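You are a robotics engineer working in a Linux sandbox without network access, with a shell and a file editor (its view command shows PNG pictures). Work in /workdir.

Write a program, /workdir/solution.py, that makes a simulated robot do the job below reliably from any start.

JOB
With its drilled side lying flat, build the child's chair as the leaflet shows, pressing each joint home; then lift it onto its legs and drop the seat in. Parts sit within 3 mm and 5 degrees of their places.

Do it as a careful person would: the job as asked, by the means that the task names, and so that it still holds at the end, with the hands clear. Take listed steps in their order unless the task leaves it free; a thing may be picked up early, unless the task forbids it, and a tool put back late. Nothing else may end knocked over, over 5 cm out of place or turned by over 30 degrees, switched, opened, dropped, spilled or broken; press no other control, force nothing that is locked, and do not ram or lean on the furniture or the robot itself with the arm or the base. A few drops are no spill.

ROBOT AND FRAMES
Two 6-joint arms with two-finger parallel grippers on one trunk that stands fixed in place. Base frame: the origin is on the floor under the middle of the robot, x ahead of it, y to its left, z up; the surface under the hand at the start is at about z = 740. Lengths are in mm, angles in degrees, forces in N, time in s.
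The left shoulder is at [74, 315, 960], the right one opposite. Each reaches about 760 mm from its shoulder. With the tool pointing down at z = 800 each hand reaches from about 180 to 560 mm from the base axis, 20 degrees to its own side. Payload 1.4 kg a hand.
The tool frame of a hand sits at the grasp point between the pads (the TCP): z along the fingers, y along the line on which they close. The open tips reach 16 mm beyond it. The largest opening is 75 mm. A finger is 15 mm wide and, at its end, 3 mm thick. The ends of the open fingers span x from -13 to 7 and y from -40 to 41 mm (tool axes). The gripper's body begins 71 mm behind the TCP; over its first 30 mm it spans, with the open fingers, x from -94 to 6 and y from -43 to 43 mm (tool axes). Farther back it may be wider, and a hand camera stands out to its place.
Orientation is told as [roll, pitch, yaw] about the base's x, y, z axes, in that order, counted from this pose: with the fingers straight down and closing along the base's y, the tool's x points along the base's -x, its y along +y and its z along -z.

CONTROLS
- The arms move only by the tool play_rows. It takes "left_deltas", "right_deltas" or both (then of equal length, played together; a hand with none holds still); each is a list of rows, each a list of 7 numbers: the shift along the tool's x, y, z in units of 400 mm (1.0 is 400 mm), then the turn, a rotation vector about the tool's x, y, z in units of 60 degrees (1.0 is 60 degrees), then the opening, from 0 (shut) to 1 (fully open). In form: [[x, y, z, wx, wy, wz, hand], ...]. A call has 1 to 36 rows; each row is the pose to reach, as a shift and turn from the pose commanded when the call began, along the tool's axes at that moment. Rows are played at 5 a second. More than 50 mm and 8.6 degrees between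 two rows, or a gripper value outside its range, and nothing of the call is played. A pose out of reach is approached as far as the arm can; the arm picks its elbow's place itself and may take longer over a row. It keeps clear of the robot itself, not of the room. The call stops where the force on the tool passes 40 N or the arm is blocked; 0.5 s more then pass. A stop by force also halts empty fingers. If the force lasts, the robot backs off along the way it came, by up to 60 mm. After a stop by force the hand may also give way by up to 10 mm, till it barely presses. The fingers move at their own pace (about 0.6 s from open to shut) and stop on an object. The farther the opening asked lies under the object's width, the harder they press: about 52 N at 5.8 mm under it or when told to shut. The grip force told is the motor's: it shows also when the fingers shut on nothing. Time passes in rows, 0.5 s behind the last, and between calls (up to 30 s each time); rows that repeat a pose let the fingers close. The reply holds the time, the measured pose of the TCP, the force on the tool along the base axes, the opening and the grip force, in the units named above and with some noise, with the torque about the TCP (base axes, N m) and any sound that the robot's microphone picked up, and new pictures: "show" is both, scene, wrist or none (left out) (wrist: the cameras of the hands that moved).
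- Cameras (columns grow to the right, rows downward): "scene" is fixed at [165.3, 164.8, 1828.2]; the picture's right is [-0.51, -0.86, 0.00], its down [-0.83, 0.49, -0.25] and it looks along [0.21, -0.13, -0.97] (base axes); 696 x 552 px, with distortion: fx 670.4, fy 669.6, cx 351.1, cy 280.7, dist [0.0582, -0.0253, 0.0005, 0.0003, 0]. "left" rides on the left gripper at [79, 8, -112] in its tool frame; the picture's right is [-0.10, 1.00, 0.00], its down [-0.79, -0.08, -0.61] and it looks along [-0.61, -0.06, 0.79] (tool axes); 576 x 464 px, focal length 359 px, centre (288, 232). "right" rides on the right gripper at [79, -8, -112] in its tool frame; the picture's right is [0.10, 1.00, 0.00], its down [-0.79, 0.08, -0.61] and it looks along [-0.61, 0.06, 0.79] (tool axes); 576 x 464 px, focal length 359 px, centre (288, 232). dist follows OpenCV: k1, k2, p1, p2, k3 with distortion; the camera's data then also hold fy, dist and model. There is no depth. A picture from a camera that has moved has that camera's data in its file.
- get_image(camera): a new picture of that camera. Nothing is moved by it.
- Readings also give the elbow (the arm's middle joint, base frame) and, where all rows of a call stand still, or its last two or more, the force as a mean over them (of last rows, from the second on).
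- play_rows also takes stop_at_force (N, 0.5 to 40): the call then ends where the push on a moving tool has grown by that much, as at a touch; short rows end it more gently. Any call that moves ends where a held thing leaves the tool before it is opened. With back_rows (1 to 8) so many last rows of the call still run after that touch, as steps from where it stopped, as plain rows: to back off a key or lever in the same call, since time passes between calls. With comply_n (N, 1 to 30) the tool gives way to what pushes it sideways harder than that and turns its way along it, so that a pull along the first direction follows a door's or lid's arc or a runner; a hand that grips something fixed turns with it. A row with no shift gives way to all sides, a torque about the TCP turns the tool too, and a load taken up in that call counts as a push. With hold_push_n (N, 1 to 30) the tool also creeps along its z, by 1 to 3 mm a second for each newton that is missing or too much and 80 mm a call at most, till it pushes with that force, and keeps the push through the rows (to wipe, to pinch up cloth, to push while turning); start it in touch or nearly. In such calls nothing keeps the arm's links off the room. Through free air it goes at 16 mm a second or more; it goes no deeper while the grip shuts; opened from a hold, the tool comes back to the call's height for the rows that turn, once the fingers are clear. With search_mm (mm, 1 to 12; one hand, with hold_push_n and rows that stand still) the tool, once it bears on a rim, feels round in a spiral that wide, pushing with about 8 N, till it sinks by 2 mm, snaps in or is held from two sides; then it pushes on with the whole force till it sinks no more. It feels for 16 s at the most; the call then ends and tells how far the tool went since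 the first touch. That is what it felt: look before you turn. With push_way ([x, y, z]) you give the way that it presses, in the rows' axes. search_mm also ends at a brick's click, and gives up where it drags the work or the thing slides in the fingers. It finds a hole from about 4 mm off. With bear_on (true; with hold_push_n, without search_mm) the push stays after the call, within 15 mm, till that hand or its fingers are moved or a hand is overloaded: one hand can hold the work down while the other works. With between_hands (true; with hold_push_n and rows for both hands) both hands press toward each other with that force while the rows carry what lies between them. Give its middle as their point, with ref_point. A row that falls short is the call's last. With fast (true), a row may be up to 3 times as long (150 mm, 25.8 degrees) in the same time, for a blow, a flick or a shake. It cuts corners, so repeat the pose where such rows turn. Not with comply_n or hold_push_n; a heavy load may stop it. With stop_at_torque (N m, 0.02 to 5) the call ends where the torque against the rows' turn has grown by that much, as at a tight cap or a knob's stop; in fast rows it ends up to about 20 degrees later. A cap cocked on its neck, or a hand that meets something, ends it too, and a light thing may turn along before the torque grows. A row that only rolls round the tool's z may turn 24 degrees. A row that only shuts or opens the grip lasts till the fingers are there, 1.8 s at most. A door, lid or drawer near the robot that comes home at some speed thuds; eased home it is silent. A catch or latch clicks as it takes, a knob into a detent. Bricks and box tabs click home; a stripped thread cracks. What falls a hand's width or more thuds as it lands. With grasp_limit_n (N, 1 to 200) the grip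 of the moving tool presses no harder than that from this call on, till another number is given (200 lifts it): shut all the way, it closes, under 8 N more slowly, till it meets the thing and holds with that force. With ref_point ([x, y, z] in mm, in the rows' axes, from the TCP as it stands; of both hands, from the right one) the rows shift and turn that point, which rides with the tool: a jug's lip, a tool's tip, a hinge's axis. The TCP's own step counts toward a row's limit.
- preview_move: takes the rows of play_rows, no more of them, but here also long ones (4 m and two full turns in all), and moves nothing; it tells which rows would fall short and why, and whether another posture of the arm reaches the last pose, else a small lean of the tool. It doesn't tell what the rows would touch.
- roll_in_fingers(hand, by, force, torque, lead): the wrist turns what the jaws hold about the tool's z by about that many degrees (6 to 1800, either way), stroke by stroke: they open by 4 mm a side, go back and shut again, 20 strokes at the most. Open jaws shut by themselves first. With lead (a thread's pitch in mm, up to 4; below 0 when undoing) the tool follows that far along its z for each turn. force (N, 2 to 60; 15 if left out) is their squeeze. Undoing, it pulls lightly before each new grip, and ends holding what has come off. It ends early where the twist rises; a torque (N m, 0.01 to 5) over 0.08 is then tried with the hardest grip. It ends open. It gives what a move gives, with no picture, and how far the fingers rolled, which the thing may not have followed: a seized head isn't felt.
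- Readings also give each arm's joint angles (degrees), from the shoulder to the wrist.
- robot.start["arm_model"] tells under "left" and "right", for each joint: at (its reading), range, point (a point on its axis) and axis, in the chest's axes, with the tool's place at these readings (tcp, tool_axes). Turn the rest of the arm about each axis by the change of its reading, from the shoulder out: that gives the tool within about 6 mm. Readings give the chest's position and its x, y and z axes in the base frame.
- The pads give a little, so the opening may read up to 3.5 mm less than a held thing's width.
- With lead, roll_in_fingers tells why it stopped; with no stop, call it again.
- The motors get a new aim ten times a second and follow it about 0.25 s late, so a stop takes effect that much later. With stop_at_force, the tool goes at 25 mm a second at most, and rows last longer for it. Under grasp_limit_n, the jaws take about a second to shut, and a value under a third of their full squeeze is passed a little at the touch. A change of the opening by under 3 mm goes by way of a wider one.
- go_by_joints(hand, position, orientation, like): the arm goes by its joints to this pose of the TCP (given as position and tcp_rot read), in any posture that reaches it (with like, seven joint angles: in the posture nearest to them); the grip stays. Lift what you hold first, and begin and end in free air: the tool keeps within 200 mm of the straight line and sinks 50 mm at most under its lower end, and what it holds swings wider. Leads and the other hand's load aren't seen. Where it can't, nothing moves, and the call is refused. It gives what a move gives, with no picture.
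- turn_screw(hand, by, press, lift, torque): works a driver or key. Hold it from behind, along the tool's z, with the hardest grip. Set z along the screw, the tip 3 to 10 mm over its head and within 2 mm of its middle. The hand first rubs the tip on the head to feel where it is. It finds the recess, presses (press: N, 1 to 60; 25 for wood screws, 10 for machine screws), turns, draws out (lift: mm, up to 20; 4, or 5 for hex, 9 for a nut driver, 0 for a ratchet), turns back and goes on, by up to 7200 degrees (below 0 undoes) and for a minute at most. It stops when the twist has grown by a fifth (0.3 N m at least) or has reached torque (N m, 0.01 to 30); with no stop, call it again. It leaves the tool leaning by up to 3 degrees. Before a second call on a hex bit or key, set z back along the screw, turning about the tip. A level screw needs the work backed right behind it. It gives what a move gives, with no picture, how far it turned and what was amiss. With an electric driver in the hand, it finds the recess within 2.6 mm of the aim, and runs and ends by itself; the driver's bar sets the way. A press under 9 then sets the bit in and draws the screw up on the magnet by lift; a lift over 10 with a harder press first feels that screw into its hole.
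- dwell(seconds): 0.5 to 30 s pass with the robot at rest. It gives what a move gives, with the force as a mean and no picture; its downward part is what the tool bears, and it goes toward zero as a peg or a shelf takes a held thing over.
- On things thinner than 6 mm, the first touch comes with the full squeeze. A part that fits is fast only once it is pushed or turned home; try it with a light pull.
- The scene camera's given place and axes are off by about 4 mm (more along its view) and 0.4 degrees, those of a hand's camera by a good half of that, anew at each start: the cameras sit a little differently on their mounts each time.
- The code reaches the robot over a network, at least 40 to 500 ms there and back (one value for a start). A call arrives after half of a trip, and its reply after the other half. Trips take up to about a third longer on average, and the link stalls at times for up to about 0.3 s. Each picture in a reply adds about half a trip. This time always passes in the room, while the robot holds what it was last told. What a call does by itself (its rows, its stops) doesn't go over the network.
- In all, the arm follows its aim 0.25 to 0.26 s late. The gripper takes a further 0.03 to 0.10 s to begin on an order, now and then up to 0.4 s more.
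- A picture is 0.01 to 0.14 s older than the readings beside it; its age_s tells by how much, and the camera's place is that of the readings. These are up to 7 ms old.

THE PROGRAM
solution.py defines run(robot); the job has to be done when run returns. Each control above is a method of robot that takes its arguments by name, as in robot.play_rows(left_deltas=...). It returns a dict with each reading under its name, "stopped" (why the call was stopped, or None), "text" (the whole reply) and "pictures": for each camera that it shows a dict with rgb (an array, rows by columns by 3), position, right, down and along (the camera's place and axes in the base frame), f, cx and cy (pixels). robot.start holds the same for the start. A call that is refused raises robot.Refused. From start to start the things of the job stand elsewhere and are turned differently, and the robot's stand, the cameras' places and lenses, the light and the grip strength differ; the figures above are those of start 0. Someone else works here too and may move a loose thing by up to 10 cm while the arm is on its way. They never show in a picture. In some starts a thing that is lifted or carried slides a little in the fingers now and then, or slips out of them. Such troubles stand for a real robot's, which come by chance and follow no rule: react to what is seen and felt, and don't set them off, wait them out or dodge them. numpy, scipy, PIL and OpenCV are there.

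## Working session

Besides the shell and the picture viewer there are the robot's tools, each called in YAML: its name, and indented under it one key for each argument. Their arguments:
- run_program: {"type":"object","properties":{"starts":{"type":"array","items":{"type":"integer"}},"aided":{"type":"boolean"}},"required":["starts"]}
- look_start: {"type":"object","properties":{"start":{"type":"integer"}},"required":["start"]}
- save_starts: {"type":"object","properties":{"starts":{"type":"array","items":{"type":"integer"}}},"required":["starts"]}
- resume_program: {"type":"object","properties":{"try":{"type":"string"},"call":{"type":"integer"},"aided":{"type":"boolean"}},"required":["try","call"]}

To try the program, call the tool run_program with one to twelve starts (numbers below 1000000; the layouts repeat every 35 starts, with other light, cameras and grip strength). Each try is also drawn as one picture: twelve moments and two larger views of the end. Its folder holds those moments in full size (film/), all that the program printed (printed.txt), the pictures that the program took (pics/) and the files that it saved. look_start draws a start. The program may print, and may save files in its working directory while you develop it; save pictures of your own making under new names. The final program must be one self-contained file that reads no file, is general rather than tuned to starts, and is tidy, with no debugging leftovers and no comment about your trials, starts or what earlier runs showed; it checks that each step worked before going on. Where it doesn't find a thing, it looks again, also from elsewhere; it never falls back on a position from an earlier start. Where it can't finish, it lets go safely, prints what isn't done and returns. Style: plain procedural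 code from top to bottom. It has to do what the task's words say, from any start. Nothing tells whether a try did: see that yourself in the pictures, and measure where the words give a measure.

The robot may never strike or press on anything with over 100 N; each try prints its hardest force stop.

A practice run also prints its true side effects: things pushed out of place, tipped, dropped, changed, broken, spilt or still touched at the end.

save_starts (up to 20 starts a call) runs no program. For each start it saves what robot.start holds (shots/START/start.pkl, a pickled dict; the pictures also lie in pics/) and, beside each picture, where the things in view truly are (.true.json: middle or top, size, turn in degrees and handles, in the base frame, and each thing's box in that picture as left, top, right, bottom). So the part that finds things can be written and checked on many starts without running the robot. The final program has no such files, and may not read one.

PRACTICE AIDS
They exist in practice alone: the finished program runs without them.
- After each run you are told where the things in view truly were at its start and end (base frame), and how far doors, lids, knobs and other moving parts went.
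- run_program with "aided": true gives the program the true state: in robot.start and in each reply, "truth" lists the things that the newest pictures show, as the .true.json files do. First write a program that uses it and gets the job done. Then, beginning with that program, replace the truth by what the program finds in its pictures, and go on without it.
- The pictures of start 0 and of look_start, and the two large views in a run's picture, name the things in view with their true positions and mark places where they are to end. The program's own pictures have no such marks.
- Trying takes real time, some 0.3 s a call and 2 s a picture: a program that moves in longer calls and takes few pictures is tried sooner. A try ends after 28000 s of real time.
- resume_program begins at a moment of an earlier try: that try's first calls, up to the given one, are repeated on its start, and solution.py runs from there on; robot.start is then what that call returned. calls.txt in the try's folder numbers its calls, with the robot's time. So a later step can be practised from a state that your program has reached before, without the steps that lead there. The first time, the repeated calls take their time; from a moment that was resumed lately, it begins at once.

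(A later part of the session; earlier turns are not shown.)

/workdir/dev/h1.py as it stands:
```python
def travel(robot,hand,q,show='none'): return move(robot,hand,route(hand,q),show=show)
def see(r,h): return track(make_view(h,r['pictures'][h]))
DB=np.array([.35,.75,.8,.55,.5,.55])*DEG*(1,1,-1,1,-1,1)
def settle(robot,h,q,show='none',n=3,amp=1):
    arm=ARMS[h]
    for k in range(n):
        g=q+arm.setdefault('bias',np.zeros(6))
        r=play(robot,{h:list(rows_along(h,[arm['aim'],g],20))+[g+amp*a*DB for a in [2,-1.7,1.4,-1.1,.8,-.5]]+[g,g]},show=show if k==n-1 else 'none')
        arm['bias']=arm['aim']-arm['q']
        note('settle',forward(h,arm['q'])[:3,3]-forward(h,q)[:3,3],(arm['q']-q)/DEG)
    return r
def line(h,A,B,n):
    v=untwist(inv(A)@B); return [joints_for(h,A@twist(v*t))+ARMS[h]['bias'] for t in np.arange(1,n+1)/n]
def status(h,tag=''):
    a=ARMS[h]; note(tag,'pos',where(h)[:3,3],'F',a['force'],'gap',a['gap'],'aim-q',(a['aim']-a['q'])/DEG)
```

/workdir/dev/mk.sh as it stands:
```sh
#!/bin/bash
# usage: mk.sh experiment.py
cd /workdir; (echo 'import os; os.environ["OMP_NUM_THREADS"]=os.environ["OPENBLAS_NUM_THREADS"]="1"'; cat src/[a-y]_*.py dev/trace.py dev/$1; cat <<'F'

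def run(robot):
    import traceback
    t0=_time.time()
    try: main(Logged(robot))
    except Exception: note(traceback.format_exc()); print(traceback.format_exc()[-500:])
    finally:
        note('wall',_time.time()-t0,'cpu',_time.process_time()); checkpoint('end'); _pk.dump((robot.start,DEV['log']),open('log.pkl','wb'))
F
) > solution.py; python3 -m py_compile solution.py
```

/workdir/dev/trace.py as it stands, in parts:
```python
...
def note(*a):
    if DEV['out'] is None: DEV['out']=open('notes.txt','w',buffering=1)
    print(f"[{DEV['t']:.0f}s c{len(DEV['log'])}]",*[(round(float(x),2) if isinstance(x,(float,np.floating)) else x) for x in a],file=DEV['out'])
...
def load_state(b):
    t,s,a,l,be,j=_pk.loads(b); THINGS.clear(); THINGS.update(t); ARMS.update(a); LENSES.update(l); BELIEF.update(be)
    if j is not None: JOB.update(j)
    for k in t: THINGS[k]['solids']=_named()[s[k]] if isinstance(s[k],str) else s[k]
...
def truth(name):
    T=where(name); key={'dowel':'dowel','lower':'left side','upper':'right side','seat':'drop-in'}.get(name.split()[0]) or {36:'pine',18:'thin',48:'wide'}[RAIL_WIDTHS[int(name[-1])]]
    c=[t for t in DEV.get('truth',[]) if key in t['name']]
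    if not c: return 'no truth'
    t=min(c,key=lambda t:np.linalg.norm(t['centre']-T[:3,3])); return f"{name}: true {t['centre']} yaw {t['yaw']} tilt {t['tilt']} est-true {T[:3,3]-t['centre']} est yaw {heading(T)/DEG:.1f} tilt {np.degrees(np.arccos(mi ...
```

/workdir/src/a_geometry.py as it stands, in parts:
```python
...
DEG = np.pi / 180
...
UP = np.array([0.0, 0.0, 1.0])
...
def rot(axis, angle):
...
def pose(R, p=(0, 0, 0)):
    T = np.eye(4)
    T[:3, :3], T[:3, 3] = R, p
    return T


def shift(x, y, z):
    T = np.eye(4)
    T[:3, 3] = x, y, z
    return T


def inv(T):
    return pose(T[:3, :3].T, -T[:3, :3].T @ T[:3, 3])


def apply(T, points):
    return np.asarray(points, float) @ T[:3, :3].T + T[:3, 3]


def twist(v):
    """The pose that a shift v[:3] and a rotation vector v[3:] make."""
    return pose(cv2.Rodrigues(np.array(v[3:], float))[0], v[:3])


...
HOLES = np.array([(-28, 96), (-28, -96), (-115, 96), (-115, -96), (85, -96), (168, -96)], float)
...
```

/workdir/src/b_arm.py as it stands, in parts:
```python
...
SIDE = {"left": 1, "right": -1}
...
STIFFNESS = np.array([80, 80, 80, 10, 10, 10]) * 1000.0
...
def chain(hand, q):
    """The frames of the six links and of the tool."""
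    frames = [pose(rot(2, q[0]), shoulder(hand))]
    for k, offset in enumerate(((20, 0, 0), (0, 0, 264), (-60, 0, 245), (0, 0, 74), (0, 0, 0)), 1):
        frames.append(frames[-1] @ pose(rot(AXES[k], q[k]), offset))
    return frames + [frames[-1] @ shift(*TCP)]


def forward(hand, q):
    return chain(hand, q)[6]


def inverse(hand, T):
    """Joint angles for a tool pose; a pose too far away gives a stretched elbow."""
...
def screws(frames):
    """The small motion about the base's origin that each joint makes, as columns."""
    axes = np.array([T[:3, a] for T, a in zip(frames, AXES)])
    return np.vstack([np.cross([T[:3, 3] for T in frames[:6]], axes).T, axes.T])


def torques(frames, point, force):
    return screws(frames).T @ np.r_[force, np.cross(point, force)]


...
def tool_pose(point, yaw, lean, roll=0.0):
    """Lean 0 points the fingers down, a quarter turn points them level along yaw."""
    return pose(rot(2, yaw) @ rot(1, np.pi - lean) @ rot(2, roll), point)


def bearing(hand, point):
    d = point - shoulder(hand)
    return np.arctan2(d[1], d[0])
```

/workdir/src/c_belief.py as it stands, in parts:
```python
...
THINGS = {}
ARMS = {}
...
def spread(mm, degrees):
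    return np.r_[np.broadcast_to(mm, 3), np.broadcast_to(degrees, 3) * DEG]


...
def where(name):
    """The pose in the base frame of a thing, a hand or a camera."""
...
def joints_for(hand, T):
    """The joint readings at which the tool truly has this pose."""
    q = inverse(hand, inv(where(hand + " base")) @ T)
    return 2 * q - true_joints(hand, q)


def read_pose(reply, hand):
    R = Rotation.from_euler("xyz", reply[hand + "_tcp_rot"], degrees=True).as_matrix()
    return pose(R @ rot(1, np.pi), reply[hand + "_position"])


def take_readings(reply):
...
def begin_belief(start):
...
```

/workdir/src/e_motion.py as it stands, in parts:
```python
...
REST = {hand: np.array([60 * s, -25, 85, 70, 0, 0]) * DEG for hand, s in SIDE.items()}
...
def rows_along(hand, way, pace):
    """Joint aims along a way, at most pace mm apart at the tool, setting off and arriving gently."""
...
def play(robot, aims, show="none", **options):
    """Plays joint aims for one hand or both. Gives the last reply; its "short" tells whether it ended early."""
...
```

View /workdir/v/m.png

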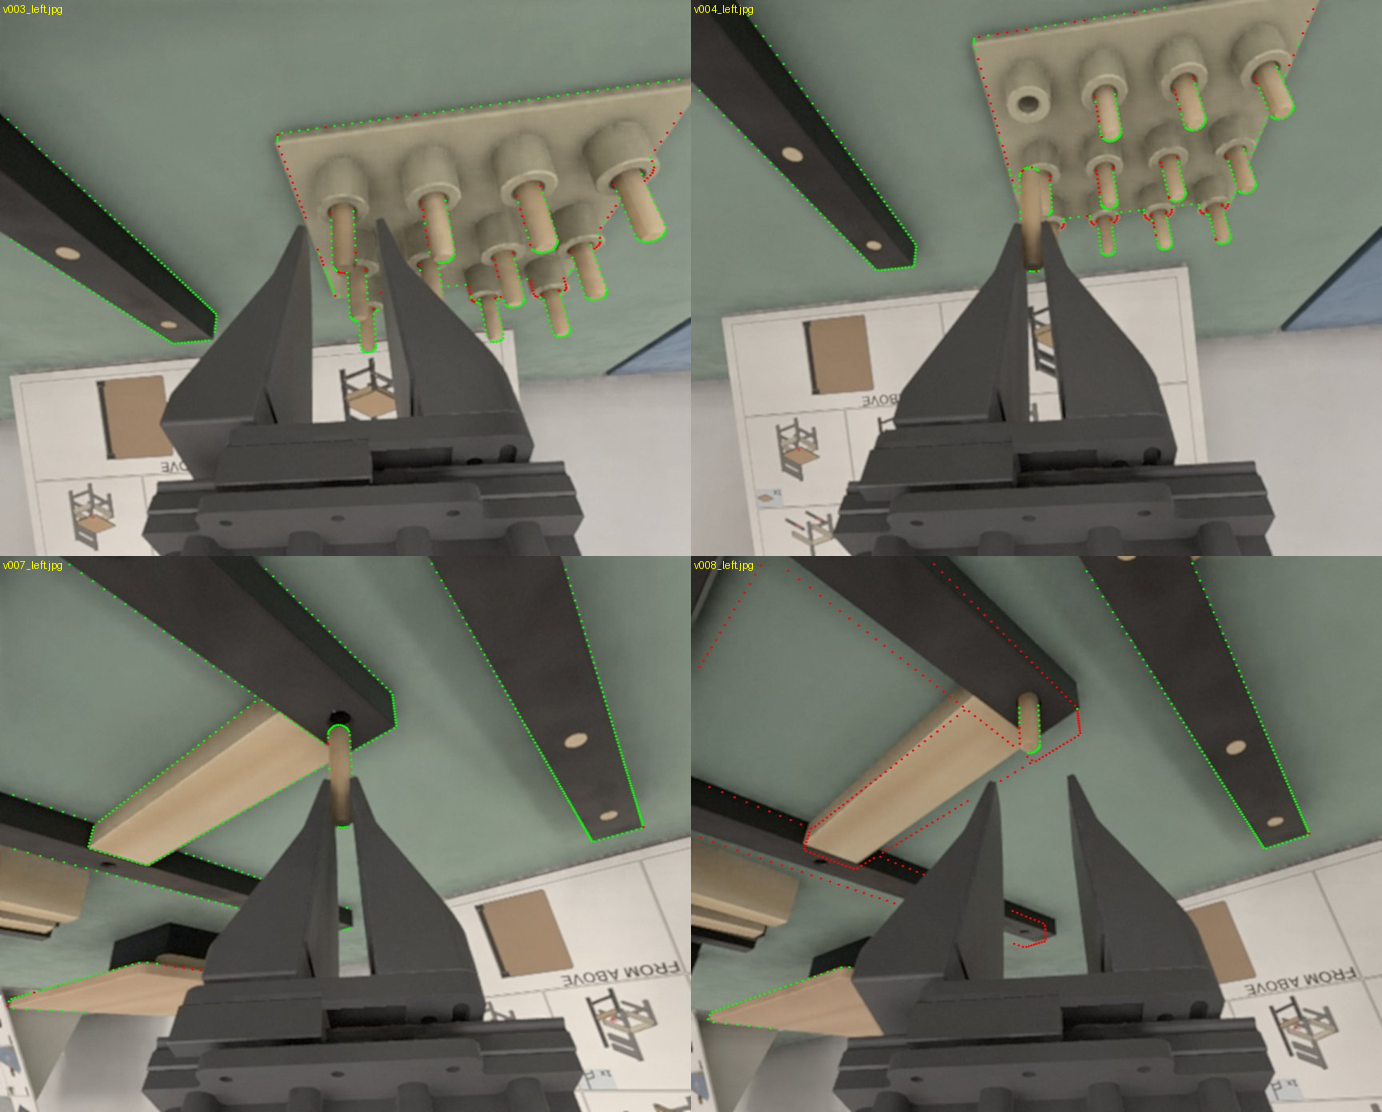

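```bash
cd /workdir; export OMP_NUM_THREADS=1; cat > dev/l1.py <<'E'
import pickle,json,numpy as np,glob
for s in range(35):
    d=pickle.load(open(f'shots/{s}/start.pkl','rb'))
    T={}
    for f in glob.glob(f'shots/{s}/pics/*.true.json')+glob.glob(f'shots/{s}/*.true.json'):
        j=json.load(open(f)); j=j if isinstance(j,list) else j.get('things',j)
        for t in j: T.setdefault(t['name'],set()).add((*map(int,t['centre'][:2]),int(t['yaw'])))
    g=lambda k:[v for n,v in T.items() if k in n]
    print(s,d['left_position'],d['left_tcp_rot'],d['right_position'],d['right_tcp_rot'],'L',g('left side'),'U',g('right side'),'S',g('drop'))
E
python3 dev/l1.py
```

```text
0 [213.7, 513.1, 959.0] [0.9, 0.1, 0.1] [266.4, -61.8, 959.2] [0.1, -0.4, 0.2] L [{(422, 3, -87)}] U [] S [{(575, -280, -90)}]
1 [253.0, 471.9, 958.3] [0.6, 0.2, 0.0] [308.2, -127.5, 958.9] [0.3, 0.0, 0.2] L [{(400, -78, -91)}] U [] S [{(575, -380, -90)}]
2 [207.3, 514.6, 958.2] [0.8, 0.1, 0.2] [270.8, -24.7, 959.3] [0.3, 0.2, 0.3] L [{(413, 25, -89)}] U [] S [{(575, -280, -90)}]
3 [239.2, 487.6, 1016.0] [0.9, -0.1, 0.2] [317.9, -102.3, 959.5] [0.6, -0.3, 0.1] L [{(510, -42, -95)}] U [] S [{(675, -330, -90)}]
4 [259.7, 469.3, 957.8] [0.4, 0.3, 0.2] [351.6, -178.7, 958.9] [0.4, -0.2, 0.1] L [{(447, -108, -93)}] U [] S [{(625, -380, -90)}]
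5 [257.1, 474.4, 958.4] [0.7, 0.3, 0.1] [308.8, -128.1, 995.0] [-0.1, -0.2, 0.2] L [{(383, -93, -84)}] U [] S [{(575, -380, -90)}]
6 [221.5, 501.8, 1014.7] [0.7, 0.3, 0.2] [270.4, -41.6, 958.6] [0.0, -0.3, 0.2] L [{(479, -2, -89)}] U [] S [{(675, -280, -90)}]
7 [256.2, 469.9, 958.0] [0.6, -0.1, 0.2] [256.3, -95.8, 1014.4] [0.1, -0.2, 0.1] L [{(417, -89, -87)}] U [] S [{(575, -380, -90)}]
8 [272.1, 449.4, 954.0] [0.5, 0.5, 0.0] [345.4, -190.3, 958.6] [0.4, 0.0, 0.1] L [{(441, -137, -97)}] U [] S [{(625, -430, -90)}]
9 [241.2, 490.0, 957.7] [0.7, 0.0, 0.1] [315.8, -108.3, 958.8] [0.0, -0.2, 0.3] L [{(468, -54, -86)}] U [] S [{(625, -330, -90)}]
10 [271.6, 454.6, 957.7] [0.9, -0.1, 0.2] [305.8, -135.0, 958.7] [-0.2, -0.2, 0.2] L [{(475, -116, -89)}] U [] S [{(675, -430, -90)}]
11 [299.1, 324.7, 1014.3] [0.4, -0.2, -0.5] [269.1, -27.7, 959.0] [-0.5, 0.6, 0.2] L [{(375, 37, -90)}] U [] S [{(575, -230, -90)}]
12 [357.5, 253.9, 958.4] [-0.1, 0.0, -0.1] [266.4, -57.5, 982.7] [0.3, 0.0, 0.2] L [{(479, -42, -96)}] U [] S [{(675, -330, -90)}]
13 [237.1, 494.6, 957.9] [0.8, 0.1, 0.1] [257.1, -91.2, 1015.8] [0.5, 0.0, 0.2] L [{(420, -55, -94)}] U [] S [{(575, -330, -90)}]
14 [253.9, 469.4, 1013.0] [1.0, -0.1, 0.1] [310.7, -120.0, 958.9] [0.4, 0.0, 0.2] L [{(400, -83, -84)}] U [] S [{(575, -380, -90)}]
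15 [318.1, 533.1, 958.2] [0.7, 0.0, 0.2] [305.5, -132.3, 958.6] [0.3, 0.0, 0.3] L [{(519, -75, -89)}] U [] S [{(675, -380, -90)}]
16 [203.5, 519.5, 1005.8] [0.8, -0.1, 0.1] [269.5, -38.4, 959.0] [0.3, 0.1, 0.2] L [{(492, 56, -92)}] U [] S [{(675, -230, -90)}]
17 [241.9, 484.0, 998.9] [0.8, 0.0, 0.2] [267.5, -56.7, 958.7] [-0.1, -0.2, 0.2] L [{(497, -55, -86)}] U [] S [{(675, -330, -90)}]
18 [219.0, 503.4, 1014.8] [0.7, 0.0, 0.1] [271.9, -28.2, 958.2] [-0.2, -0.2, 0.2] L [{(498, 26, -93)}] U [] S [{(675, -280, -90)}]
19 [221.2, 502.0, 1005.9] [0.9, 0.1, 0.1] [272.0, -25.4, 958.6] [0.1, -0.2, 0.3] L [{(480, 10, -88)}] U [] S [{(675, -280, -90)}]
20 [235.0, 497.2, 957.9] [0.8, -0.1, 0.2] [256.6, -90.8, 1008.6] [0.4, 0.1, 0.2] L [{(413, -30, -88)}] U [] S [{(575, -330, -90)}]
21 [346.8, 341.6, 958.3] [0.2, 0.3, -0.4] [272.7, -3.9, 958.7] [-0.1, -0.1, 0.3] L [{(405, 70, -89)}] U [] S [{(575, -230, -90)}]
22 [232.1, 493.7, 1016.0] [0.9, 0.1, 0.1] [269.1, -48.7, 980.4] [0.1, -0.3, 0.1] L [{(422, -29, -93)}] U [] S [{(575, -330, -90)}]
23 [238.6, 490.9, 959.4] [0.4, 0.5, 0.0] [318.1, -98.4, 958.9] [0.3, 0.1, 0.1] L [{(477, -28, -85)}] U [] S [{(675, -330, -90)}]
24 [209.0, 517.3, 1002.9] [0.9, -0.2, 0.1] [269.2, -40.9, 960.3] [0.2, 0.1, 0.2] L [{(373, -1, 94)}] U [] S [{(575, -280, -90)}]
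25 [238.7, 492.0, 957.8] [0.5, 0.3, 0.1] [313.8, -113.0, 959.0] [0.5, -0.1, 0.0] L [{(449, -52, -94)}] U [] S [{(625, -330, -90)}]
26 [237.1, 492.7, 989.0] [0.6, 0.2, 0.1] [269.4, -45.2, 988.5] [-0.1, -0.1, 0.1] L [{(483, -32, -89)}] U [] S [{(625, -330, -90)}]
27 [352.2, 246.1, 990.5] [-0.3, -0.2, 0.0] [258.7, -82.6, 1001.1] [-0.2, 0.5, 0.2] L [{(420, -55, -93)}] U [] S [{(575, -330, -90)}]
28 [223.0, 506.2, 984.9] [0.7, 0.0, 0.2] [270.2, -33.7, 959.3] [0.6, 0.0, 0.2] L [{(499, 10, -85)}] U [] S [{(675, -280, -90)}]
29 [342.4, 298.9, 984.3] [-0.2, -0.1, -0.4] [269.1, -49.0, 958.5] [-0.1, -0.2, 0.2] L [{(419, 19, -85)}] U [] S [{(575, -280, -90)}]
30 [272.1, 445.9, 995.3] [0.9, 0.0, 0.1] [330.8, -214.5, 959.2] [0.3, -0.1, 0.0] L [{(370, -132, -90)}] U [] S [{(575, -430, -90)}]
31 [275.2, 444.1, 997.5] [0.8, -0.2, 0.2] [332.8, -210.6, 958.5] [0.3, 0.1, 0.0] L [{(494, -159, -89)}] U [] S [{(675, -430, -90)}]
32 [215.4, 510.2, 990.1] [0.7, 0.0, 0.1] [271.7, -18.3, 959.4] [0.4, 0.1, 0.2] L [{(456, 8, -96)}] U [] S [{(625, -280, -90)}]
33 [327.3, 284.5, 1028.5] [0.6, 0.0, -0.4] [270.9, -27.3, 982.7] [0.4, 0.1, 0.2] L [{(378, 25, -92)}] U [] S [{(575, -280, -90)}]
34 [273.4, 446.6, 956.7] [0.5, 0.2, 0.2] [353.0, -174.6, 958.5] [0.2, 0.2, 0.0] L [{(417, -138, -89)}] U [] S [{(625, -430, -90)}]
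```

```bash
cd /workdir; export OMP_NUM_THREADS=1; cat > dev/l2.py <<'E'
import pickle,sys
exec(open('src/a_geometry.py').read()+open('src/b_arm.py').read()+open('src/c_belief.py').read())
from scipy.optimize import least_squares
np.set_printoptions(precision=2,suppress=True,linewidth=200)
start,log=pickle.load(open(sys.argv[1],'rb'))
for h in SIDE:
    A0=read_pose(start,h); A=np.eye(4); D=[]
    for k,kw,r in log:
        if h+'_deltas' in kw:
            A=A@twist(np.array(kw[h+'_deltas'][-1][:6])*spread(400,60))
            D.append((A.copy(),inverse(h,read_pose(r,h)),np.array(r.get(h+'_mean force',r[h+'_force'])),np.array(r[h+'_ft_torque'])*1000,[l for l in r['text'].split('\n') if 'reach' in l or 'stopped' in l]))
    cut=[i for i,d in enumerate(D) if d[4]]; print(h,len(D),cut,[D[i][4] for i in cut])
    segs=np.split(np.arange(len(D)),cut)
    for s in segs:
        if len(s)<4: continue
        if D[s[0]][4]: base=forward(h,D[s[0]][1]); ref=inv(D[s[0]][0])
        else: base=A0; ref=np.eye(4)
        def parts(x):
            out=[]
            for i in s:
                A,q,F,T,_=D[i]; fr=chain(h,q); tau=-screws(fr).T@np.r_[F,np.cross(fr[6][:3,3],F)+T]
                out.append(((inverse(h,base@twist(x)@ref@A)-q)/DEG,tau/STIFFNESS/DEG,q/DEG))
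            return np.array(out)
        f=lambda x:((parts(x)[:,0]-parts(x)[:,1])*(1,1,1,.3,.3,.6)).ravel()
        x=least_squares(f,np.zeros(6),x_scale=spread(1,.2)).x
        B=base@twist(x); print('cmd0',B[:3,3]-base[:3,3],Rotation.from_matrix(B[:3,:3]@rot(1,np.pi).T).as_euler('xyz',degrees=True),x[3:]/DEG)
        for p in parts(x)[:14]: print(p[0],p[1],p[2].round())
E
python3 dev/l2.py runs/005_start0/log.pkl
```

```text
left 47 [1] [["left hand out of reach, approached as far as the arm can: row 11 (row 11: the arm would meet the robot's body; short by 14.0 mm and 3.0 degrees)"]]
cmd0 [-0.21 -0.68 -2.06] [  0.13 -23.71  -0.86] [-0.   -0.31  0.51]
[-0.37 -0.33  0.7  -0.67 -0.15  0.18] [-0.17  0.32  0.62  0.37  1.15 -0.46] [ -0. -30. 139.  48.   0.  -0.]
[ 0.03  0.3  -0.39  0.15 -0.12  0.35] [-0.1  -0.2  -0.56 -2.37 -0.39  0.78] [-13.  -6. 130.  49.  -1.  55.]
[ 0.03 -0.18  0.15 -0.22 -0.   -0.48] [ 0.04  0.02  0.13  0.91 -0.24 -0.01] [ -5.  -6. 130.  50.  -0. -57.]
[-0.11  0.19 -0.16 -0.03 -0.17  0.27] [-0.07 -0.25 -0.91 -5.07  0.16  0.07] [ -9.  26. 109.  54.  -1.  -2.]
[ 0.55 -0.57  0.06  0.08  0.46  0.08] [ 0.27 -0.46 -0.6  -1.61 -1.57  0.59] [ 60. -25.  86.  69.   0.   0.]
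[-0.18  0.32  0.17 -0.07  0.05  0.14] [-0.01  0.63  0.59  1.81 -0.1  -0.18] [  4.  21. 115.   7.   2.   2.]
[ 0.05  0.02  0.18 -0.04 -0.23  0.19] [-0.06  0.38  0.72  3.02  0.14  0.14] [  4.  21. 116.   7.   2.   3.]
[ 0.14  0.28 -0.26 -0.21 -0.12 -0.03] [ 0.08  0.01 -0.08 -0.57 -0.33 -0.11] [  6.  22. 115.   5.   1.   3.]
[-0.14 -0.52 -0.06 -0.15  0.15  0.01] [-0.09 -0.39 -0.1   0.41  0.3   0.02] [  1.  21. 114.   6.   1.   2.]
[ 0.1   0.41 -0.08  0.14 -0.16  0.03] [ 0.18  0.01 -0.4  -2.17 -0.59  0.37] [  5.  22. 115.   9.   1.   3.]
[ 0.15 -0.54  0.05 -0.53 -0.01 -0.07] [-0.   -0.23  0.11  0.97  0.04 -0.03] [  5.  22. 114.   6.   2.   3.]
[-0.11 -0.37 -0.08  0.53  0.29  0.25] [-0.18 -0.02  0.51  3.02  0.64 -0.06] [  3.  21. 115.   7.   2.   3.]
[ 0.02 -0.05 -0.13 -0.04 -0.17  0.02] [ 0.04  0.02  0.17  0.98 -0.23 -0.16] [  3.  21. 117.   9.   0.   5.]
[ 0.11 -0.08 -0.13  0.07  0.16  0.16] [-0.05 -0.03 -0.31 -1.65  0.18  0.02] [  6.  22. 116.   6.   4.   5.]
right 6 [] []
cmd0 [ 0.01 -1.04 -0.45] [-0.31 -0.32 -0.07] [0.41 0.08 0.27]
[-0.32 -0.44 -0.6   0.23  0.32 -0.18] [-0.34 -0.44 -0.59 -1.71  1.81 -0.47] [-60. -25.  85.  70.   0.   0.]
[ 0.24  0.32  0.17  0.06  0.36 -0.25] [ 0.12  0.4   0.59  1.96 -0.4  -0.2 ] [ 44.   8. 115.  37.  -0.   0.]
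[-0.18  0.32 -0.07  0.27  0.13  0.2 ] [-0.13 -0.32 -0.97 -5.84 -0.36  1.15] [43. 29. 86. 57. -1. 60.]
[ 0.1   0.04  0.14  0.05  0.3  -0.13] [-0.03  0.15  0.55  3.51 -0.02  0.41] [ 47.  29.  86.  57.  -1. -55.]
[-0.33 -0.56  0.51 -0.1   0.11  0.16] [-0.01  0.    0.43  2.35 -0.01  0.34] [ 24.   5. 128.  23. -29. -48.]
[-0.05 -0.39 -0.57  0.35  0.58  0.38] [-0.16 -0.57 -0.91 -3.45  0.88 -0.13] [-60. -25.  85.  70.  -0.  -0.]
```

```bash
cd /workdir; cat runs/006_start0/calls.txt | tr '\n' ';'; cat > dev/e5.py <<'E'
exec(open('/workdir/dev/h1.py').read())
def main(robot):
    load_state(open('/workdir/runs/006_start0/state0012.pkl','rb').read()); take_readings(robot.start)
    h='left'; arm=ARMS[h]; d='dowel 0'; lean=25*DEG
    def goal(z):
        p=apply(where('lower'),(*HOLES[0],9+z)); tip=THINGS[d]['T']@shift(0,0,-20)
        T=tool_pose(p,bearing(h,p),lean); a=T[:3,:3]@tip[:3,2]; T[:3,:3]=Rotation.from_rotvec(np.cross(a,UP)).as_matrix()@T[:3,:3]
        T[:3,3]=p-T[:3,:3]@tip[:3,3]; return T
    def rel():
        M=inv(where('lower'))@where(d); return apply(M,(0,0,-20))-(*HOLES[0],9),M[:2,2]/DEG
    def ramp(z0,z1,amps,show='none',F=0):
        n=len(amps); zs=np.interp(np.arange(n),[-1,n*.5],[z0,z1]); fr=chain(h,arm['q']); ff=torques(fr,apply(fr[6]@THINGS[d]['T'],(0,0,-20)),-UP*F)/STIFFNESS
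        r=play(robot,{h:[joints_for(h,goal(z))+arm['bias']+ff+a*(-1)**k*DB for k,(z,a) in enumerate(zip(zs,amps))]},show)
        note(z1,F,'rel',*rel(),'F',arm['force'],'lag',(arm['aim']-arm['q']-arm['bias'])/DEG); return r
    for amps in ([1,1,1,1,.9,.8,.6,0],[1.3,1.3,1.3,1.2,1.1,1,.8,0],[1.6,1.6,1.5,1.3,1.1,.9,.7,0]):
        note(amps)
        for a,b in ((6,30),(30,22),(22,14),(14,10),(10,8)): ramp(a,b,amps)
    amps=[1.3,1.3,1.3,1.2,1.1,1,.8,0]
    arm['bias']=arm['aim']-arm['q']; z0=8
    for z in (5,2,-1,-4,-7,-10,-13,-16,-19):
        ramp(z0,z,amps,'wrist'); z0=z; note(truth(d),truth('lower')[:45])
    for F in (3,6,10,6,0,-2): 
        ramp(-14,-14,amps,'wrist',F); note(truth(d),truth('lower')[:45])
    ramp(-14,0,amps,'wrist',-2); note(truth(d),truth('lower')[:55])
    ramp(0,-14,amps,'wrist',0); note(truth(d),truth('lower')[:55])
E
dev/mk.sh e5.py
```

```text
1 4.2 s play_rows;2 4.3 s get_image;3 18.1 s play_rows;4 22.0 s play_rows;5 27.4 s play_rows;6 31.0 s play_rows;7 35.4 s play_rows;8 40.2 s play_rows;9 44.2 s play_rows;10 49.4 s play_rows;11 52.3 s play_rows;12 58.0 s play_rows;13 62.3 s play_rows;14 65.8 s play_rows;15 68.2 s play_rows;16 70.3 s play_rows;17 72.7 s play_rows;18 75.0 s play_rows;19 77.0 s play_rows;20 79.6 s play_rows;21 82.4 s play_rows;22 85.6 s play_rows;23 88.0 s play_rows;24 90.6 s play_rows;25 92.0 s play_rows;26 93.2 s play_rows;27 94.5 s play_rows;28 95.7 s play_rows;29 96.9 s play_rows;30 98.2 s play_rows;31 100.0 s play_rows;32 101.9 s play_rows;33 103.7 s play_rows;34 105.5 s play_rows;35 107.4 s play_rows;36 109.2 s play_rows;37 110.7 s play_rows;38 113.3 s play_rows;39 115.2 s play_rows;40 117.3 s play_rows;
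```

resume_program:
  try: "006_start0"
  call: 24
  aided: true

```text
start 0: the program ran to its end; ended at 162 s after 32 calls; force stops 0; side effects: chair dowel4 is still touched; picture: runs/007_start0/film.png
truly, at the start (base frame, mm): left side frame middle [422.0, 3.0, 749.0], turned -87.0 degrees; chair dowel middle [449.0, 378.0, 765.0], turned -90.0 degrees; chair dowel middle [449.0, 346.0, 765.0], turned -90.0 degrees; chair dowel middle [449.0, 314.0, 765.0], turned -90.0 degrees; chair dowel middle [449.0, 282.0, 765.0], turned -90.0 degrees; chair dowel middle [494.0, 378.0, 765.0], turned -90.0 degrees; chair dowel middle [494.0, 346.0, 765.0], turned -90.0 degrees; chair dowel middle [494.0, 314.0, 765.0], turned -90.0 degrees; chair dowel middle [494.0, 282.0, 765.0], turned -90.0 degrees; chair dowel middle [539.0, 378.0, 765.0], turned -90.0 degrees; chair dowel middle [539.0, 346.0, 765.0], turned -90.0 degrees; chair dowel middle [539.0, 314.0, 765.0], turned -90.0 degrees; chair dowel middle [539.0, 282.0, 765.0], turned -90.0 degrees; drop-in seat middle [575.0, -280.0, 797.0], turned -90.0 degrees; pine seat rail middle [303.0, -159.0, 758.0], turned -93.0 degrees; pine seat rail middle [302.0, -206.0, 758.0], turned -87.0 degrees
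truly, at the end (base frame, mm): left side frame middle [424.0, 1.0, 749.0], turned -88.0 degrees; chair dowel middle [449.0, 378.0, 765.0], turned -90.0 degrees; chair dowel middle [449.0, 346.0, 765.0], turned -90.0 degrees; chair dowel middle [449.0, 314.0, 765.0], turned -90.0 degrees; chair dowel middle [391.0, 96.0, 765.0], turned -116.0 degrees; chair dowel middle [494.0, 378.0, 765.0], turned -90.0 degrees; chair dowel middle [494.0, 346.0, 765.0], turned -90.0 degrees; chair dowel middle [494.0, 314.0, 765.0], turned -90.0 degrees; chair dowel middle [494.0, 282.0, 765.0], turned -90.0 degrees; chair dowel middle [539.0, 378.0, 765.0], turned -90.0 degrees; chair dowel middle [539.0, 346.0, 765.0], turned -90.0 degrees; chair dowel middle [539.0, 314.0, 765.0], turned -90.0 degrees; chair dowel middle [539.0, 282.0, 765.0], turned -90.0 degrees; drop-in seat middle [575.0, -280.0, 797.0], turned -90.0 degrees; pine seat rail middle [303.0, -159.0, 758.0], turned -93.0 degrees; pine seat rail middle [302.0, -206.0, 758.0], turned -87.0 degrees
```

```bash
cd /workdir; cat runs/007_start0/notes.txt | cut -c1-200
```

```text
[0s c0] [1, 1, 1, 1, 0.9, 0.8, 0.6, 0]
[93s c1] 30 0 rel [ 0.64 -0.27 30.41] [-0.11 -0.12] F [ 1.  -0.3 -0.5] lag [ 0.07 -0.06  0.18 -0.1   0.17 -0.09]
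[95s c2] 22 0 rel [ 0.92 -0.16 23.24] [-0.21 -0.08] F [-0.9  1.   0.3] lag [-0.02  0.11  0.15 -0.1   0.04 -0.33]
[97s c3] 14 0 rel [ 0.44  0.04 14.98] [-0.13 -0.12] F [-0.2  0.   0. ] lag [ 0.02  0.1   0.11 -0.16  0.06 -0.29]
[99s c4] 10 0 rel [ 0.84 -0.86 11.29] [-0.14  0.06] F [-0.8 -0.4  0.5] lag [ 0.03  0.08  0.21 -0.11 -0.09 -0.19]
[102s c5] 8 0 rel [ 0.67 -0.48  8.92] [-0.01 -0.1 ] F [ 0.7  0.6 -0.4] lag [ 0.05 -0.05  0.36 -0.33  0.06 -0.07]
[102s c5] [1.3, 1.3, 1.3, 1.2, 1.1, 1, 0.8, 0]
[104s c6] 30 0 rel [ 0.53 -0.05 28.82] [-0.03 -0.11] F [ 0.7 -0.4 -0.2] lag [-0.06 -0.26  0.05  0.19 -0.04 -0.26]
[106s c7] 22 0 rel [ 0.51  0.09 22.54] [ 0.05 -0.17] F [ 1.1 -0.6  0.2] lag [-0.1  -0.09  0.33 -0.34 -0.1  -0.37]
[108s c8] 14 0 rel [ 0.64  0.13 14.75] [ 0.02 -0.21] F [-0.2 -0.4  0.2] lag [-0.03 -0.07  0.37 -0.41  0.07 -0.23]
[110s c9] 10 0 rel [0.42 0.15 9.95] [-0.07 -0.17] F [-0.6 -0.2  0.2] lag [-0.01 -0.08  0.12 -0.05  0.   -0.38]
[113s c10] 8 0 rel [0.66 0.14 8.65] [-0.06 -0.17] F [ 1.5 -0.8 -0.3] lag [-0.04 -0.01  0.23 -0.22  0.03 -0.32]
[113s c10] [1.6, 1.6, 1.5, 1.3, 1.1, 0.9, 0.7, 0]
[115s c11] 30 0 rel [ 0.3   0.29 30.15] [-0.03 -0.28] F [-0.9  0.7 -0.5] lag [ 0.03 -0.09  0.21 -0.23  0.07 -0.43]
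[117s c12] 22 0 rel [ 1.25  0.14 23.55] [ 0.01 -0.03] F [ 3.9 -3.1 -0.9] lag [-0.21  0.01  0.42 -0.43 -0.16 -0.3 ]
[119s c13] 14 0 rel [ 0.55  0.38 15.04] [-0.14 -0.09] F [ 0.6  0.4 -0.5] lag [ 0.02  0.15  0.06 -0.11  0.06 -0.27]
[121s c14] 10 0 rel [-0.13  0.88 10.16] [ 0.03 -0.19] F [-1.   0.9  0.4] lag [ 0.02  0.04  0.03 -0.18  0.1  -0.18]
[124s c15] 8 0 rel [ 0.38 -0.53  8.04] [-0.13 -0.09] F [-0.6  1.4 -1.3] lag [ 0.17 -0.06  0.08  0.06  0.12 -0.14]
[126s c16] 5 0 rel [0.42 0.07 6.16] [0.2  0.06] F [-0.5 -0.2 -0.2] lag [-0.22  0.03  0.34 -0.47 -0.28 -0.12]
[126s c16] dowel 0: true [389.0, 97.0, 784.0] yaw -117.0 tilt 0 est-true [-0.25 -0.85  0.15] est yaw -29.3 tilt 0.2 lower: true [422.0, 3.0, 749.0] yaw -87.0 til
[128s c17] 2 0 rel [0.54 0.53 2.27] [0.16 0.01] F [ 4.7 -3.5 -1.9] lag [-0.25 -0.07  0.23 -0.26 -0.14 -0.05]
[128s c17] dowel 0: true [389.0, 98.0, 780.0] yaw -117.0 tilt 0 est-true [-0.17 -1.4   0.26] est yaw -29.2 tilt 0.2 lower: true [422.0, 3.0, 749.0] yaw -87.0 til
[130s c18] -1 0 rel [ 0.37  0.27 -0.65] [-0.04  0.05] F [-1.3  1.4  1.1] lag [-0.07  0.07 -0.03  0.05 -0.05 -0.08]
[130s c18] dowel 0: true [389.0, 98.0, 777.0] yaw -117.0 tilt 0 est-true [-0.4  -1.66  0.34] est yaw -29.3 tilt 0.1 lower: true [422.0, 3.0, 749.0] yaw -87.0 til
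[133s c19] -4 0 rel [ 0.5   0.28 -3.53] [0.16 0.  ] F [-0.3 -0.3 -0.4] lag [-0.18 -0.06  0.28 -0.33 -0.16 -0.08]
[133s c19] dowel 0: true [389.0, 97.0, 774.0] yaw -117.0 tilt 0 est-true [-0.19 -0.66  0.46] est yaw -29.2 tilt 0.2 lower: true [422.0, 3.0, 749.0] yaw -87.0 til
[135s c20] -7 0 rel [ 0.11  0.05 -6.94] [0.08 0.05] F [0.1 0.4 1.1] lag [-0.05 -0.02  0.07 -0.05 -0.19 -0.15]
[135s c20] dowel 0: true [389.0, 98.0, 771.0] yaw -117.0 tilt 0 est-true [-0.6  -1.9   0.05] est yaw -29.4 tilt 0.1 lower: true [422.0, 3.0, 749.0] yaw -87.0 til
[137s c21] -10 0 rel [ 0.72  0.16 -9.13] [ 0.05 -0.  ] F [ 1.6 -0.8 -0.2] lag [-0.1   0.03  0.24 -0.28 -0.06 -0.1 ]
[137s c21] dowel 0: true [389.0, 97.0, 769.0] yaw -117.0 tilt 0 est-true [-0.01 -0.78 -0.14] est yaw -29.3 tilt 0.1 lower: true [422.0, 3.0, 749.0] yaw -87.0 til
[140s c22] -13 0 rel [  0.92   0.3  -12.73] [0.08 0.04] F [ 3.3 -2.5 -1.1] lag [-0.25 -0.08  0.22 -0.15 -0.23 -0.24]
[140s c22] dowel 0: true [389.0, 97.0, 765.0] yaw -117.0 tilt 0 est-true [ 0.2  -0.61  0.26] est yaw -29.4 tilt 0.1 lower: true [422.0, 3.0, 749.0] yaw -87.0 til
[142s c23] -16 0 rel [  0.63   0.02 -13.83] [ 0.05 -0.  ] F [ 0.2 -0.7  0.3] lag [-0.05  0.24  0.31 -0.56 -0.04 -0.06]
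[142s c23] dowel 0: true [389.0, 97.0, 764.0] yaw -117.0 tilt 0 est-true [-0.09 -0.91  0.16] est yaw -29.2 tilt 0.1 lower: true [422.0, 3.0, 749.0] yaw -87.0 til
[144s c24] -19 0 rel [  1.14  -0.2  -14.03] [0.09 0.06] F [0.4 0.5 3.4] lag [-0.15  0.6   0.6  -1.21 -0.1   0.03]
[144s c24] dowel 0: true [389.0, 97.0, 764.0] yaw -117.0 tilt 0 est-true [ 0.44 -1.08 -0.04] est yaw -29.1 tilt 0.1 lower: true [422.0, 3.0, 749.0] yaw -87.0 til
[146s c25] -14 3 rel [  0.31   0.38 -14.12] [0.17 0.  ] F [1.  0.1 2.4] lag [-0.16  0.69  0.73  1.03 -0.17 -0.05]
[146s c25] dowel 0: true [389.0, 97.0, 764.0] yaw -117.0 tilt 0 est-true [-0.39 -0.57 -0.13] est yaw -29.2 tilt 0.2 lower: true [422.0, 3.0, 749.0] yaw -87.0 til
[148s c26] -14 6 rel [ -0.14   0.72 -15.01] [ 0.25 -0.05] F [-1.4  0.2  5.3] lag [-0.17  1.37  1.2   2.31 -0.21 -0.04]
[148s c26] dowel 0: true [389.0, 97.0, 764.0] yaw -117.0 tilt 0 est-true [-0.82 -0.27 -1.02] est yaw -29.2 tilt 0.3 lower: true [422.0, 3.0, 749.0] yaw -87.0 til
[151s c27] -14 10 rel [ -0.8    1.14 -15.49] [ 0.38 -0.22] F [0.4 0.3 9.7] lag [-0.09  2.35  1.95  3.73 -0.16 -0.04]
[151s c27] dowel 0: true [389.0, 97.0, 764.0] yaw -116.0 tilt 0 est-true [-1.45  0.06 -1.51] est yaw -29.3 tilt 0.4 lower: true [422.0, 3.0, 749.0] yaw -87.0 til
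[153s c28] -14 6 rel [ -0.31   0.83 -14.91] [ 0.21 -0.11] F [-1.2  0.1  6.1] lag [-0.09  1.41  1.15  2.26 -0.11 -0.07]
[153s c28] dowel 0: true [389.0, 97.0, 764.0] yaw -116.0 tilt 0 est-true [-1.01 -0.19 -0.92] est yaw -29.3 tilt 0.2 lower: true [422.0, 3.0, 749.0] yaw -87.0 til
[155s c29] -14 0 rel [  0.96  -0.07 -13.13] [0.08 0.05] F [ 0.8  0.6 -0.7] lag [-0.16 -0.02  0.32 -0.31 -0.19 -0.16]
[155s c29] dowel 0: true [390.0, 97.0, 765.0] yaw -116.0 tilt 0 est-true [-0.75 -0.97 -0.14] est yaw -29.3 tilt 0.1 lower: true [422.0, 3.0, 749.0] yaw -87.0 til
[157s c30] -14 -2 rel [  3.5   -1.67 -10.49] [-0.62  0.42] F [-0.2 -0.1 -0.4] lag [-0.12 -0.14 -0.16 -0.62 -0.07 -0.23]
[157s c30] dowel 0: true [392.0, 96.0, 767.0] yaw -116.0 tilt 1 est-true [-0.37 -1.32  0.5 ] est yaw -29.4 tilt 0.8 lower: true [424.0, 1.0, 749.0] yaw -88.0 til
[160s c31] 0 -2 rel [ 6.77 -3.63  4.86] [-1.12  0.75] F [-2.8  1.4  1.3] lag [-0.15 -0.24  0.16 -0.29  0.07  0.  ]
[160s c31] dowel 0: true [395.0, 94.0, 783.0] yaw -116.0 tilt 1 est-true [-0.19 -1.   -0.16] est yaw -29.1 tilt 1.4 lower: true [425.0, 0.0, 749.0] yaw -88.0 tilt 0 est-tr
[162s c32] -14 0 rel [  2.95  -1.12 -12.67] [-0.41  0.19] F [ 1.6 -0.2 -0.1] lag [-0.02 -0.01  0.29  0.21  0.14  0.05]
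[162s c32] dowel 0: true [391.0, 96.0, 765.0] yaw -116.0 tilt 1 est-true [ 0.12 -0.88  0.32] est yaw -29.1 tilt 0.5 lower: true [424.0, 1.0, 749.0] yaw -88.0 tilt 0 est-tr
[162s c32] wall 71.12 cpu 1.14
[162s c32] CHECKPOINT end
```

```bash
cd /workdir; python3 - <<'E'
s=open('dev/e5.py').read()
i=s.index('    for amps in ([1,1,1')
s=s[:i]+'''    amps=[1.3,1.3,1.3,1.2,1.1,1,.8,0]
    ramp(6,-3,amps); ramp(-3,-15,amps,'wrist'); note(truth(d),truth('lower')[:55])
    def push(F0,F1,n,hold=0):
        fr=chain(h,arm['q']); ff=torques(fr,apply(fr[6]@THINGS[d]['T'],(0,0,-20)),-UP)/STIFFNESS
        r=play(robot,{h:[joints_for(h,goal(-14))+arm['bias']+ff*F for F in list(np.linspace(F0,F1,n))+[F1]*hold]},'wrist'); note('push',F1,*rel(),arm['force'],truth(d)[:60])
    for F in (15,20,25,30,35):
        push(0,F,6,5); push(F,0,6)
        ramp(-14,-4,amps,'wrist',0); note(truth(d),truth('lower')[:55])
        ramp(-4,-15,amps,'wrist',0); note(truth(d),truth('lower')[:55])
'''
open('dev/e5.py','w').write(s)
E
dev/mk.sh e5.py
```

```text
(no output)
```

resume_program:
  try: "006_start0"
  call: 24
  aided: true

```text
start 0: the program ran to its end; ended at 141 s after 22 calls; force stops 0; side effects: chair dowel4 is still touched; picture: runs/008_start0/film.png
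truly, at the start (base frame, mm): left side frame middle [422.0, 3.0, 749.0], turned -87.0 degrees; chair dowel middle [449.0, 378.0, 765.0], turned -90.0 degrees; chair dowel middle [449.0, 346.0, 765.0], turned -90.0 degrees; chair dowel middle [449.0, 314.0, 765.0], turned -90.0 degrees; chair dowel middle [449.0, 282.0, 765.0], turned -90.0 degrees; chair dowel middle [494.0, 378.0, 765.0], turned -90.0 degrees; chair dowel middle [494.0, 346.0, 765.0], turned -90.0 degrees; chair dowel middle [494.0, 314.0, 765.0], turned -90.0 degrees; chair dowel middle [494.0, 282.0, 765.0], turned -90.0 degrees; chair dowel middle [539.0, 378.0, 765.0], turned -90.0 degrees; chair dowel middle [539.0, 346.0, 765.0], turned -90.0 degrees; chair dowel middle [539.0, 314.0, 765.0], turned -90.0 degrees; chair dowel middle [539.0, 282.0, 765.0], turned -90.0 degrees; drop-in seat middle [575.0, -280.0, 797.0], turned -90.0 degrees; pine seat rail middle [303.0, -159.0, 758.0], turned -93.0 degrees; pine seat rail middle [302.0, -206.0, 758.0], turned -87.0 degrees
truly, at the end (base frame, mm): left side frame middle [422.0, 2.0, 749.0], turned -87.0 degrees; chair dowel middle [449.0, 378.0, 765.0], turned -90.0 degrees; chair dowel middle [449.0, 346.0, 765.0], turned -90.0 degrees; chair dowel middle [449.0, 314.0, 765.0], turned -90.0 degrees; chair dowel middle [389.0, 97.0, 764.0], turned -116.0 degrees; chair dowel middle [494.0, 378.0, 765.0], turned -90.0 degrees; chair dowel middle [494.0, 346.0, 765.0], turned -90.0 degrees; chair dowel middle [494.0, 314.0, 765.0], turned -90.0 degrees; chair dowel middle [494.0, 282.0, 765.0], turned -90.0 degrees; chair dowel middle [539.0, 378.0, 765.0], turned -90.0 degrees; chair dowel middle [539.0, 346.0, 765.0], turned -90.0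 degrees; chair dowel middle [539.0, 314.0, 765.0], turned -90.0 degrees; chair dowel middle [539.0, 282.0, 765.0], turned -90.0 degrees; drop-in seat middle [575.0, -280.0, 797.0], turned -90.0 degrees; pine seat rail middle [303.0, -159.0, 758.0], turned -93.0 degrees; pine seat rail middle [302.0, -206.0, 758.0], turned -87.0 degrees
```

```bash
cd /workdir; cat runs/008_start0/notes.txt | cut -c1-200
```

```text
[93s c1] -3 0 rel [ 0.28 -0.21 -1.81] [-0.09 -0.14] F [-0.5  0.8 -0.3] lag [ 0.11  0.11  0.18 -0.29  0.1  -0.23]
[95s c2] -15 0 rel [  0.48  -0.35 -13.74] [ 0.03 -0.11] F [-0.1  0.7 -0.2] lag [ 0.05  0.05  0.34 -0.47  0.06 -0.09]
[95s c2] dowel 0: true [389.0, 97.0, 764.0] yaw -118.0 tilt 0 est-true [-0.23 -1.33  0.25] est yaw -29.4 tilt 0.1 lower: true [422.0, 3.0, 749.0] yaw -87.0 tilt 0 est-tr
[98s c3] push 15 [ -3.09   2.13 -16.64] [ 0.8  -0.55] [ 0.46 -0.39 13.16] dowel 0: true [389.0, 97.0, 764.0] yaw -118.0 tilt 0 est-tru
[100s c4] push 0 [  0.29   0.65 -14.08] [ 0.09 -0.17] [-5.   3.   0.2] dowel 0: true [389.0, 97.0, 764.0] yaw -118.0 tilt 0 est-tru
[102s c5] -4 0 rel [ 0.89 -0.32 -3.78] [-0.   -0.11] F [ 1.  -1.  -1.2] lag [-0.02 -0.16  0.34 -0.21 -0.02 -0.22]
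[102s c5] dowel 0: true [389.0, 97.0, 774.0] yaw -118.0 tilt 0 est-true [ 0.17 -1.27  0.21] est yaw -29.5 tilt 0.1 lower: true [422.0, 2.0, 749.0] yaw -87.0 tilt 0 est-tr
[104s c6] -15 0 rel [  1.23  -0.22 -13.77] [-0.09 -0.05] F [ 0.7 -0.9 -1.1] lag [-0.1   0.04  0.31 -0.28 -0.05 -0.29]
[104s c6] dowel 0: true [390.0, 97.0, 764.0] yaw -118.0 tilt 0 est-true [-0.52 -1.15  0.22] est yaw -29.5 tilt 0.1 lower: true [422.0, 2.0, 749.0] yaw -87.0 tilt 0 est-tr
[107s c7] push 20 [ -3.68   2.61 -17.77] [ 0.81 -0.66] [ 1.04 -0.59 18.  ] dowel 0: true [389.0, 97.0, 764.0] yaw -118.0 tilt 0 est-tru
[109s c8] push 0 [  1.11  -0.18 -13.75] [-0.12 -0.1 ] [-2.3  1.1 -0.9] dowel 0: true [389.0, 97.0, 764.0] yaw -118.0 tilt 0 est-tru
[111s c9] -4 0 rel [ 0.66  0.23 -4.35] [-0.05 -0.16] F [ 1.9 -0.7 -0.9] lag [-0.04 -0.15  0.15 -0.02  0.03 -0.32]
[111s c9] dowel 0: true [389.0, 97.0, 773.0] yaw -118.0 tilt 0 est-true [-0.11 -0.76  0.64] est yaw -29.5 tilt 0.2 lower: true [422.0, 3.0, 749.0] yaw -87.0 tilt 0 est-tr
[113s c10] -15 0 rel [  0.81  -0.26 -13.95] [-0.06  0.01] F [-0.4 -1.   1. ] lag [-0.09  0.07  0.2  -0.19 -0.14 -0.28]
[113s c10] dowel 0: true [389.0, 97.0, 764.0] yaw -118.0 tilt 0 est-true [ 0.07 -1.19  0.04] est yaw -29.5 tilt 0.1 lower: true [422.0, 2.0, 749.0] yaw -87.0 tilt 0 est-tr
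[116s c11] push 25 [ -6.28   4.23 -19.69] [ 1.35 -0.91] [-0.11  0.02 21.92] dowel 0: true [389.0, 97.0, 764.0] yaw -118.0 tilt 0 est-tru
[118s c12] push 0 [  0.89   0.01 -13.92] [ 0.11 -0.1 ] [-1.2  1.4 -1. ] dowel 0: true [389.0, 97.0, 764.0] yaw -117.0 tilt 0 est-tru
[120s c13] -4 0 rel [ 0.41 -0.22 -4.62] [ 0.15 -0.21] F [ 1.  -0.2  0. ] lag [ 0.04 -0.33  0.41 -0.3  -0.04 -0.24]
[120s c13] dowel 0: true [389.0, 97.0, 773.0] yaw -117.0 tilt 0 est-true [-0.26 -1.24  0.37] est yaw -29.5 tilt 0.2 lower: true [422.0, 2.0, 749.0] yaw -87.0 tilt 0 est-tr
[123s c14] -15 0 rel [  0.31  -0.55 -13.75] [-0.1   0.14] F [ 0.4 -0.3 -0.1] lag [-0.01  0.2   0.01 -0.02 -0.2  -0.2 ]
[123s c14] dowel 0: true [389.0, 97.0, 764.0] yaw -117.0 tilt 0 est-true [-0.43 -1.46  0.23] est yaw -29.5 tilt 0.2 lower: true [422.0, 2.0, 749.0] yaw -87.0 tilt 0 est-tr
[125s c15] push 30 [ -9.15   5.57 -23.93] [ 1.85 -1.23] [ 0.3  -0.28 24.45] dowel 0: true [389.0, 97.0, 764.0] yaw -117.0 tilt 0 est-tru
[127s c16] push 0 [  0.47   0.05 -13.92] [ 0.08 -0.14] [-2.2  1.3  0.2] dowel 0: true [389.0, 97.0, 764.0] yaw -117.0 tilt 0 est-tru
[130s c17] -4 0 rel [ 0.44 -0.41 -4.24] [-0.   -0.08] F [ 2.2 -1.2 -0.6] lag [ 0.06 -0.16  0.2  -0.05  0.02 -0.14]
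[130s c17] dowel 0: true [389.0, 97.0, 773.0] yaw -117.0 tilt 0 est-true [-0.27 -1.38  0.75] est yaw -29.4 tilt 0.1 lower: true [422.0, 2.0, 749.0] yaw -87.0 tilt 0 est-tr
[132s c18] -15 0 rel [  0.76  -0.62 -13.52] [ 0.08 -0.14] F [ 2.1 -0.3 -0.5] lag [ 0.05 -0.01  0.54 -0.64 -0.03 -0.24]
[132s c18] dowel 0: true [389.0, 97.0, 764.0] yaw -117.0 tilt 0 est-true [ 0.08 -1.6   0.47] est yaw -29.5 tilt 0.2 lower: true [422.0, 2.0, 749.0] yaw -87.0 tilt 0 est-tr
[135s c19] push 35 [ -9.34   5.95 -24.6 ] [ 1.97 -1.41] [ 3.02 -2.27 28.2 ] dowel 0: true [389.0, 97.0, 764.0] yaw -117.0 tilt 0 est-tru
[136s c20] push 0 [  0.53  -0.32 -13.72] [ 0.04 -0.2 ] [ 3.6 -2.5 -1.6] dowel 0: true [389.0, 97.0, 764.0] yaw -117.0 tilt 0 est-tru
[139s c21] -4 0 rel [ 1.11 -0.23 -3.84] [-0.13 -0.09] F [-0.7  0.2 -1.4] lag [-0.   -0.11  0.21 -0.01  0.14 -0.11]
[139s c21] dowel 0: true [389.0, 97.0, 774.0] yaw -116.0 tilt 0 est-true [ 0.34 -1.17  0.15] est yaw -29.3 tilt 0.2 lower: true [422.0, 2.0, 749.0] yaw -87.0 tilt 0 est-tr
[141s c22] -15 0 rel [  1.19  -0.49 -13.63] [-0.01 -0.1 ] F [ 0.  -0.2  1. ] lag [-0.03 -0.01  0.47 -0.48  0.03 -0.13]
[141s c22] dowel 0: true [389.0, 97.0, 764.0] yaw -116.0 tilt 0 est-true [ 0.48 -1.43  0.36] est yaw -29.4 tilt 0.1 lower: true [422.0, 2.0, 749.0] yaw -87.0 tilt 0 est-tr
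[141s c22] wall 58.31 cpu 1.02
[141s c22] CHECKPOINT end
```

```bash
cd /workdir; cat > dev/e6.py <<'E'
exec(open('/workdir/dev/h1.py').read())
def main(robot):
    begin_belief(robot.start); out=[]
    for h in SIDE: ARMS[h]['aim']=inverse(h,pose(rot(1,np.pi),robot.start[h+'_position']))
    play(robot,{h:rows_along(h,[ARMS[h]['aim'],REST[h]],42) for h in SIDE})
    out.append(robot.get_image(camera='scene'))
    P=[((15,-8,98,78,0,0),(-30,-8,98,78,0,0)),((-20,-8,98,78,0,0),(-8,-20,112,80,0,0)),((-50,5,85,75,0,0),(-5,12,80,80,0,-75)),((-10,12,80,80,0,-75),(20,-15,105,80,0,0)),((-35,12,80,80,0,75),(-20,12,80,80,0,75)),((20,10,80,60,35,0),(45,5,85,75,0,0)),((-45,10,80,60,-35,0),(-45,10,80,60,-40,0))]
    for p in P:
        rows={h:list(rows_along(h,[ARMS[h]['aim'],np.array(q)*DEG],42)) for h,q in zip(SIDE,p)}; n=max(map(len,rows.values()))+2
        out.append(play(robot,{h:r+r[-1:]*(n-len(r)) for h,r in rows.items()},'wrist'))
        note([(ARMS[h]['aim']-ARMS[h]['q'])/DEG for h in SIDE])
    _pk.dump((robot.start,out),open('survey.pkl','wb'))
E
dev/mk.sh e6.py
```

```text
(no output)
```

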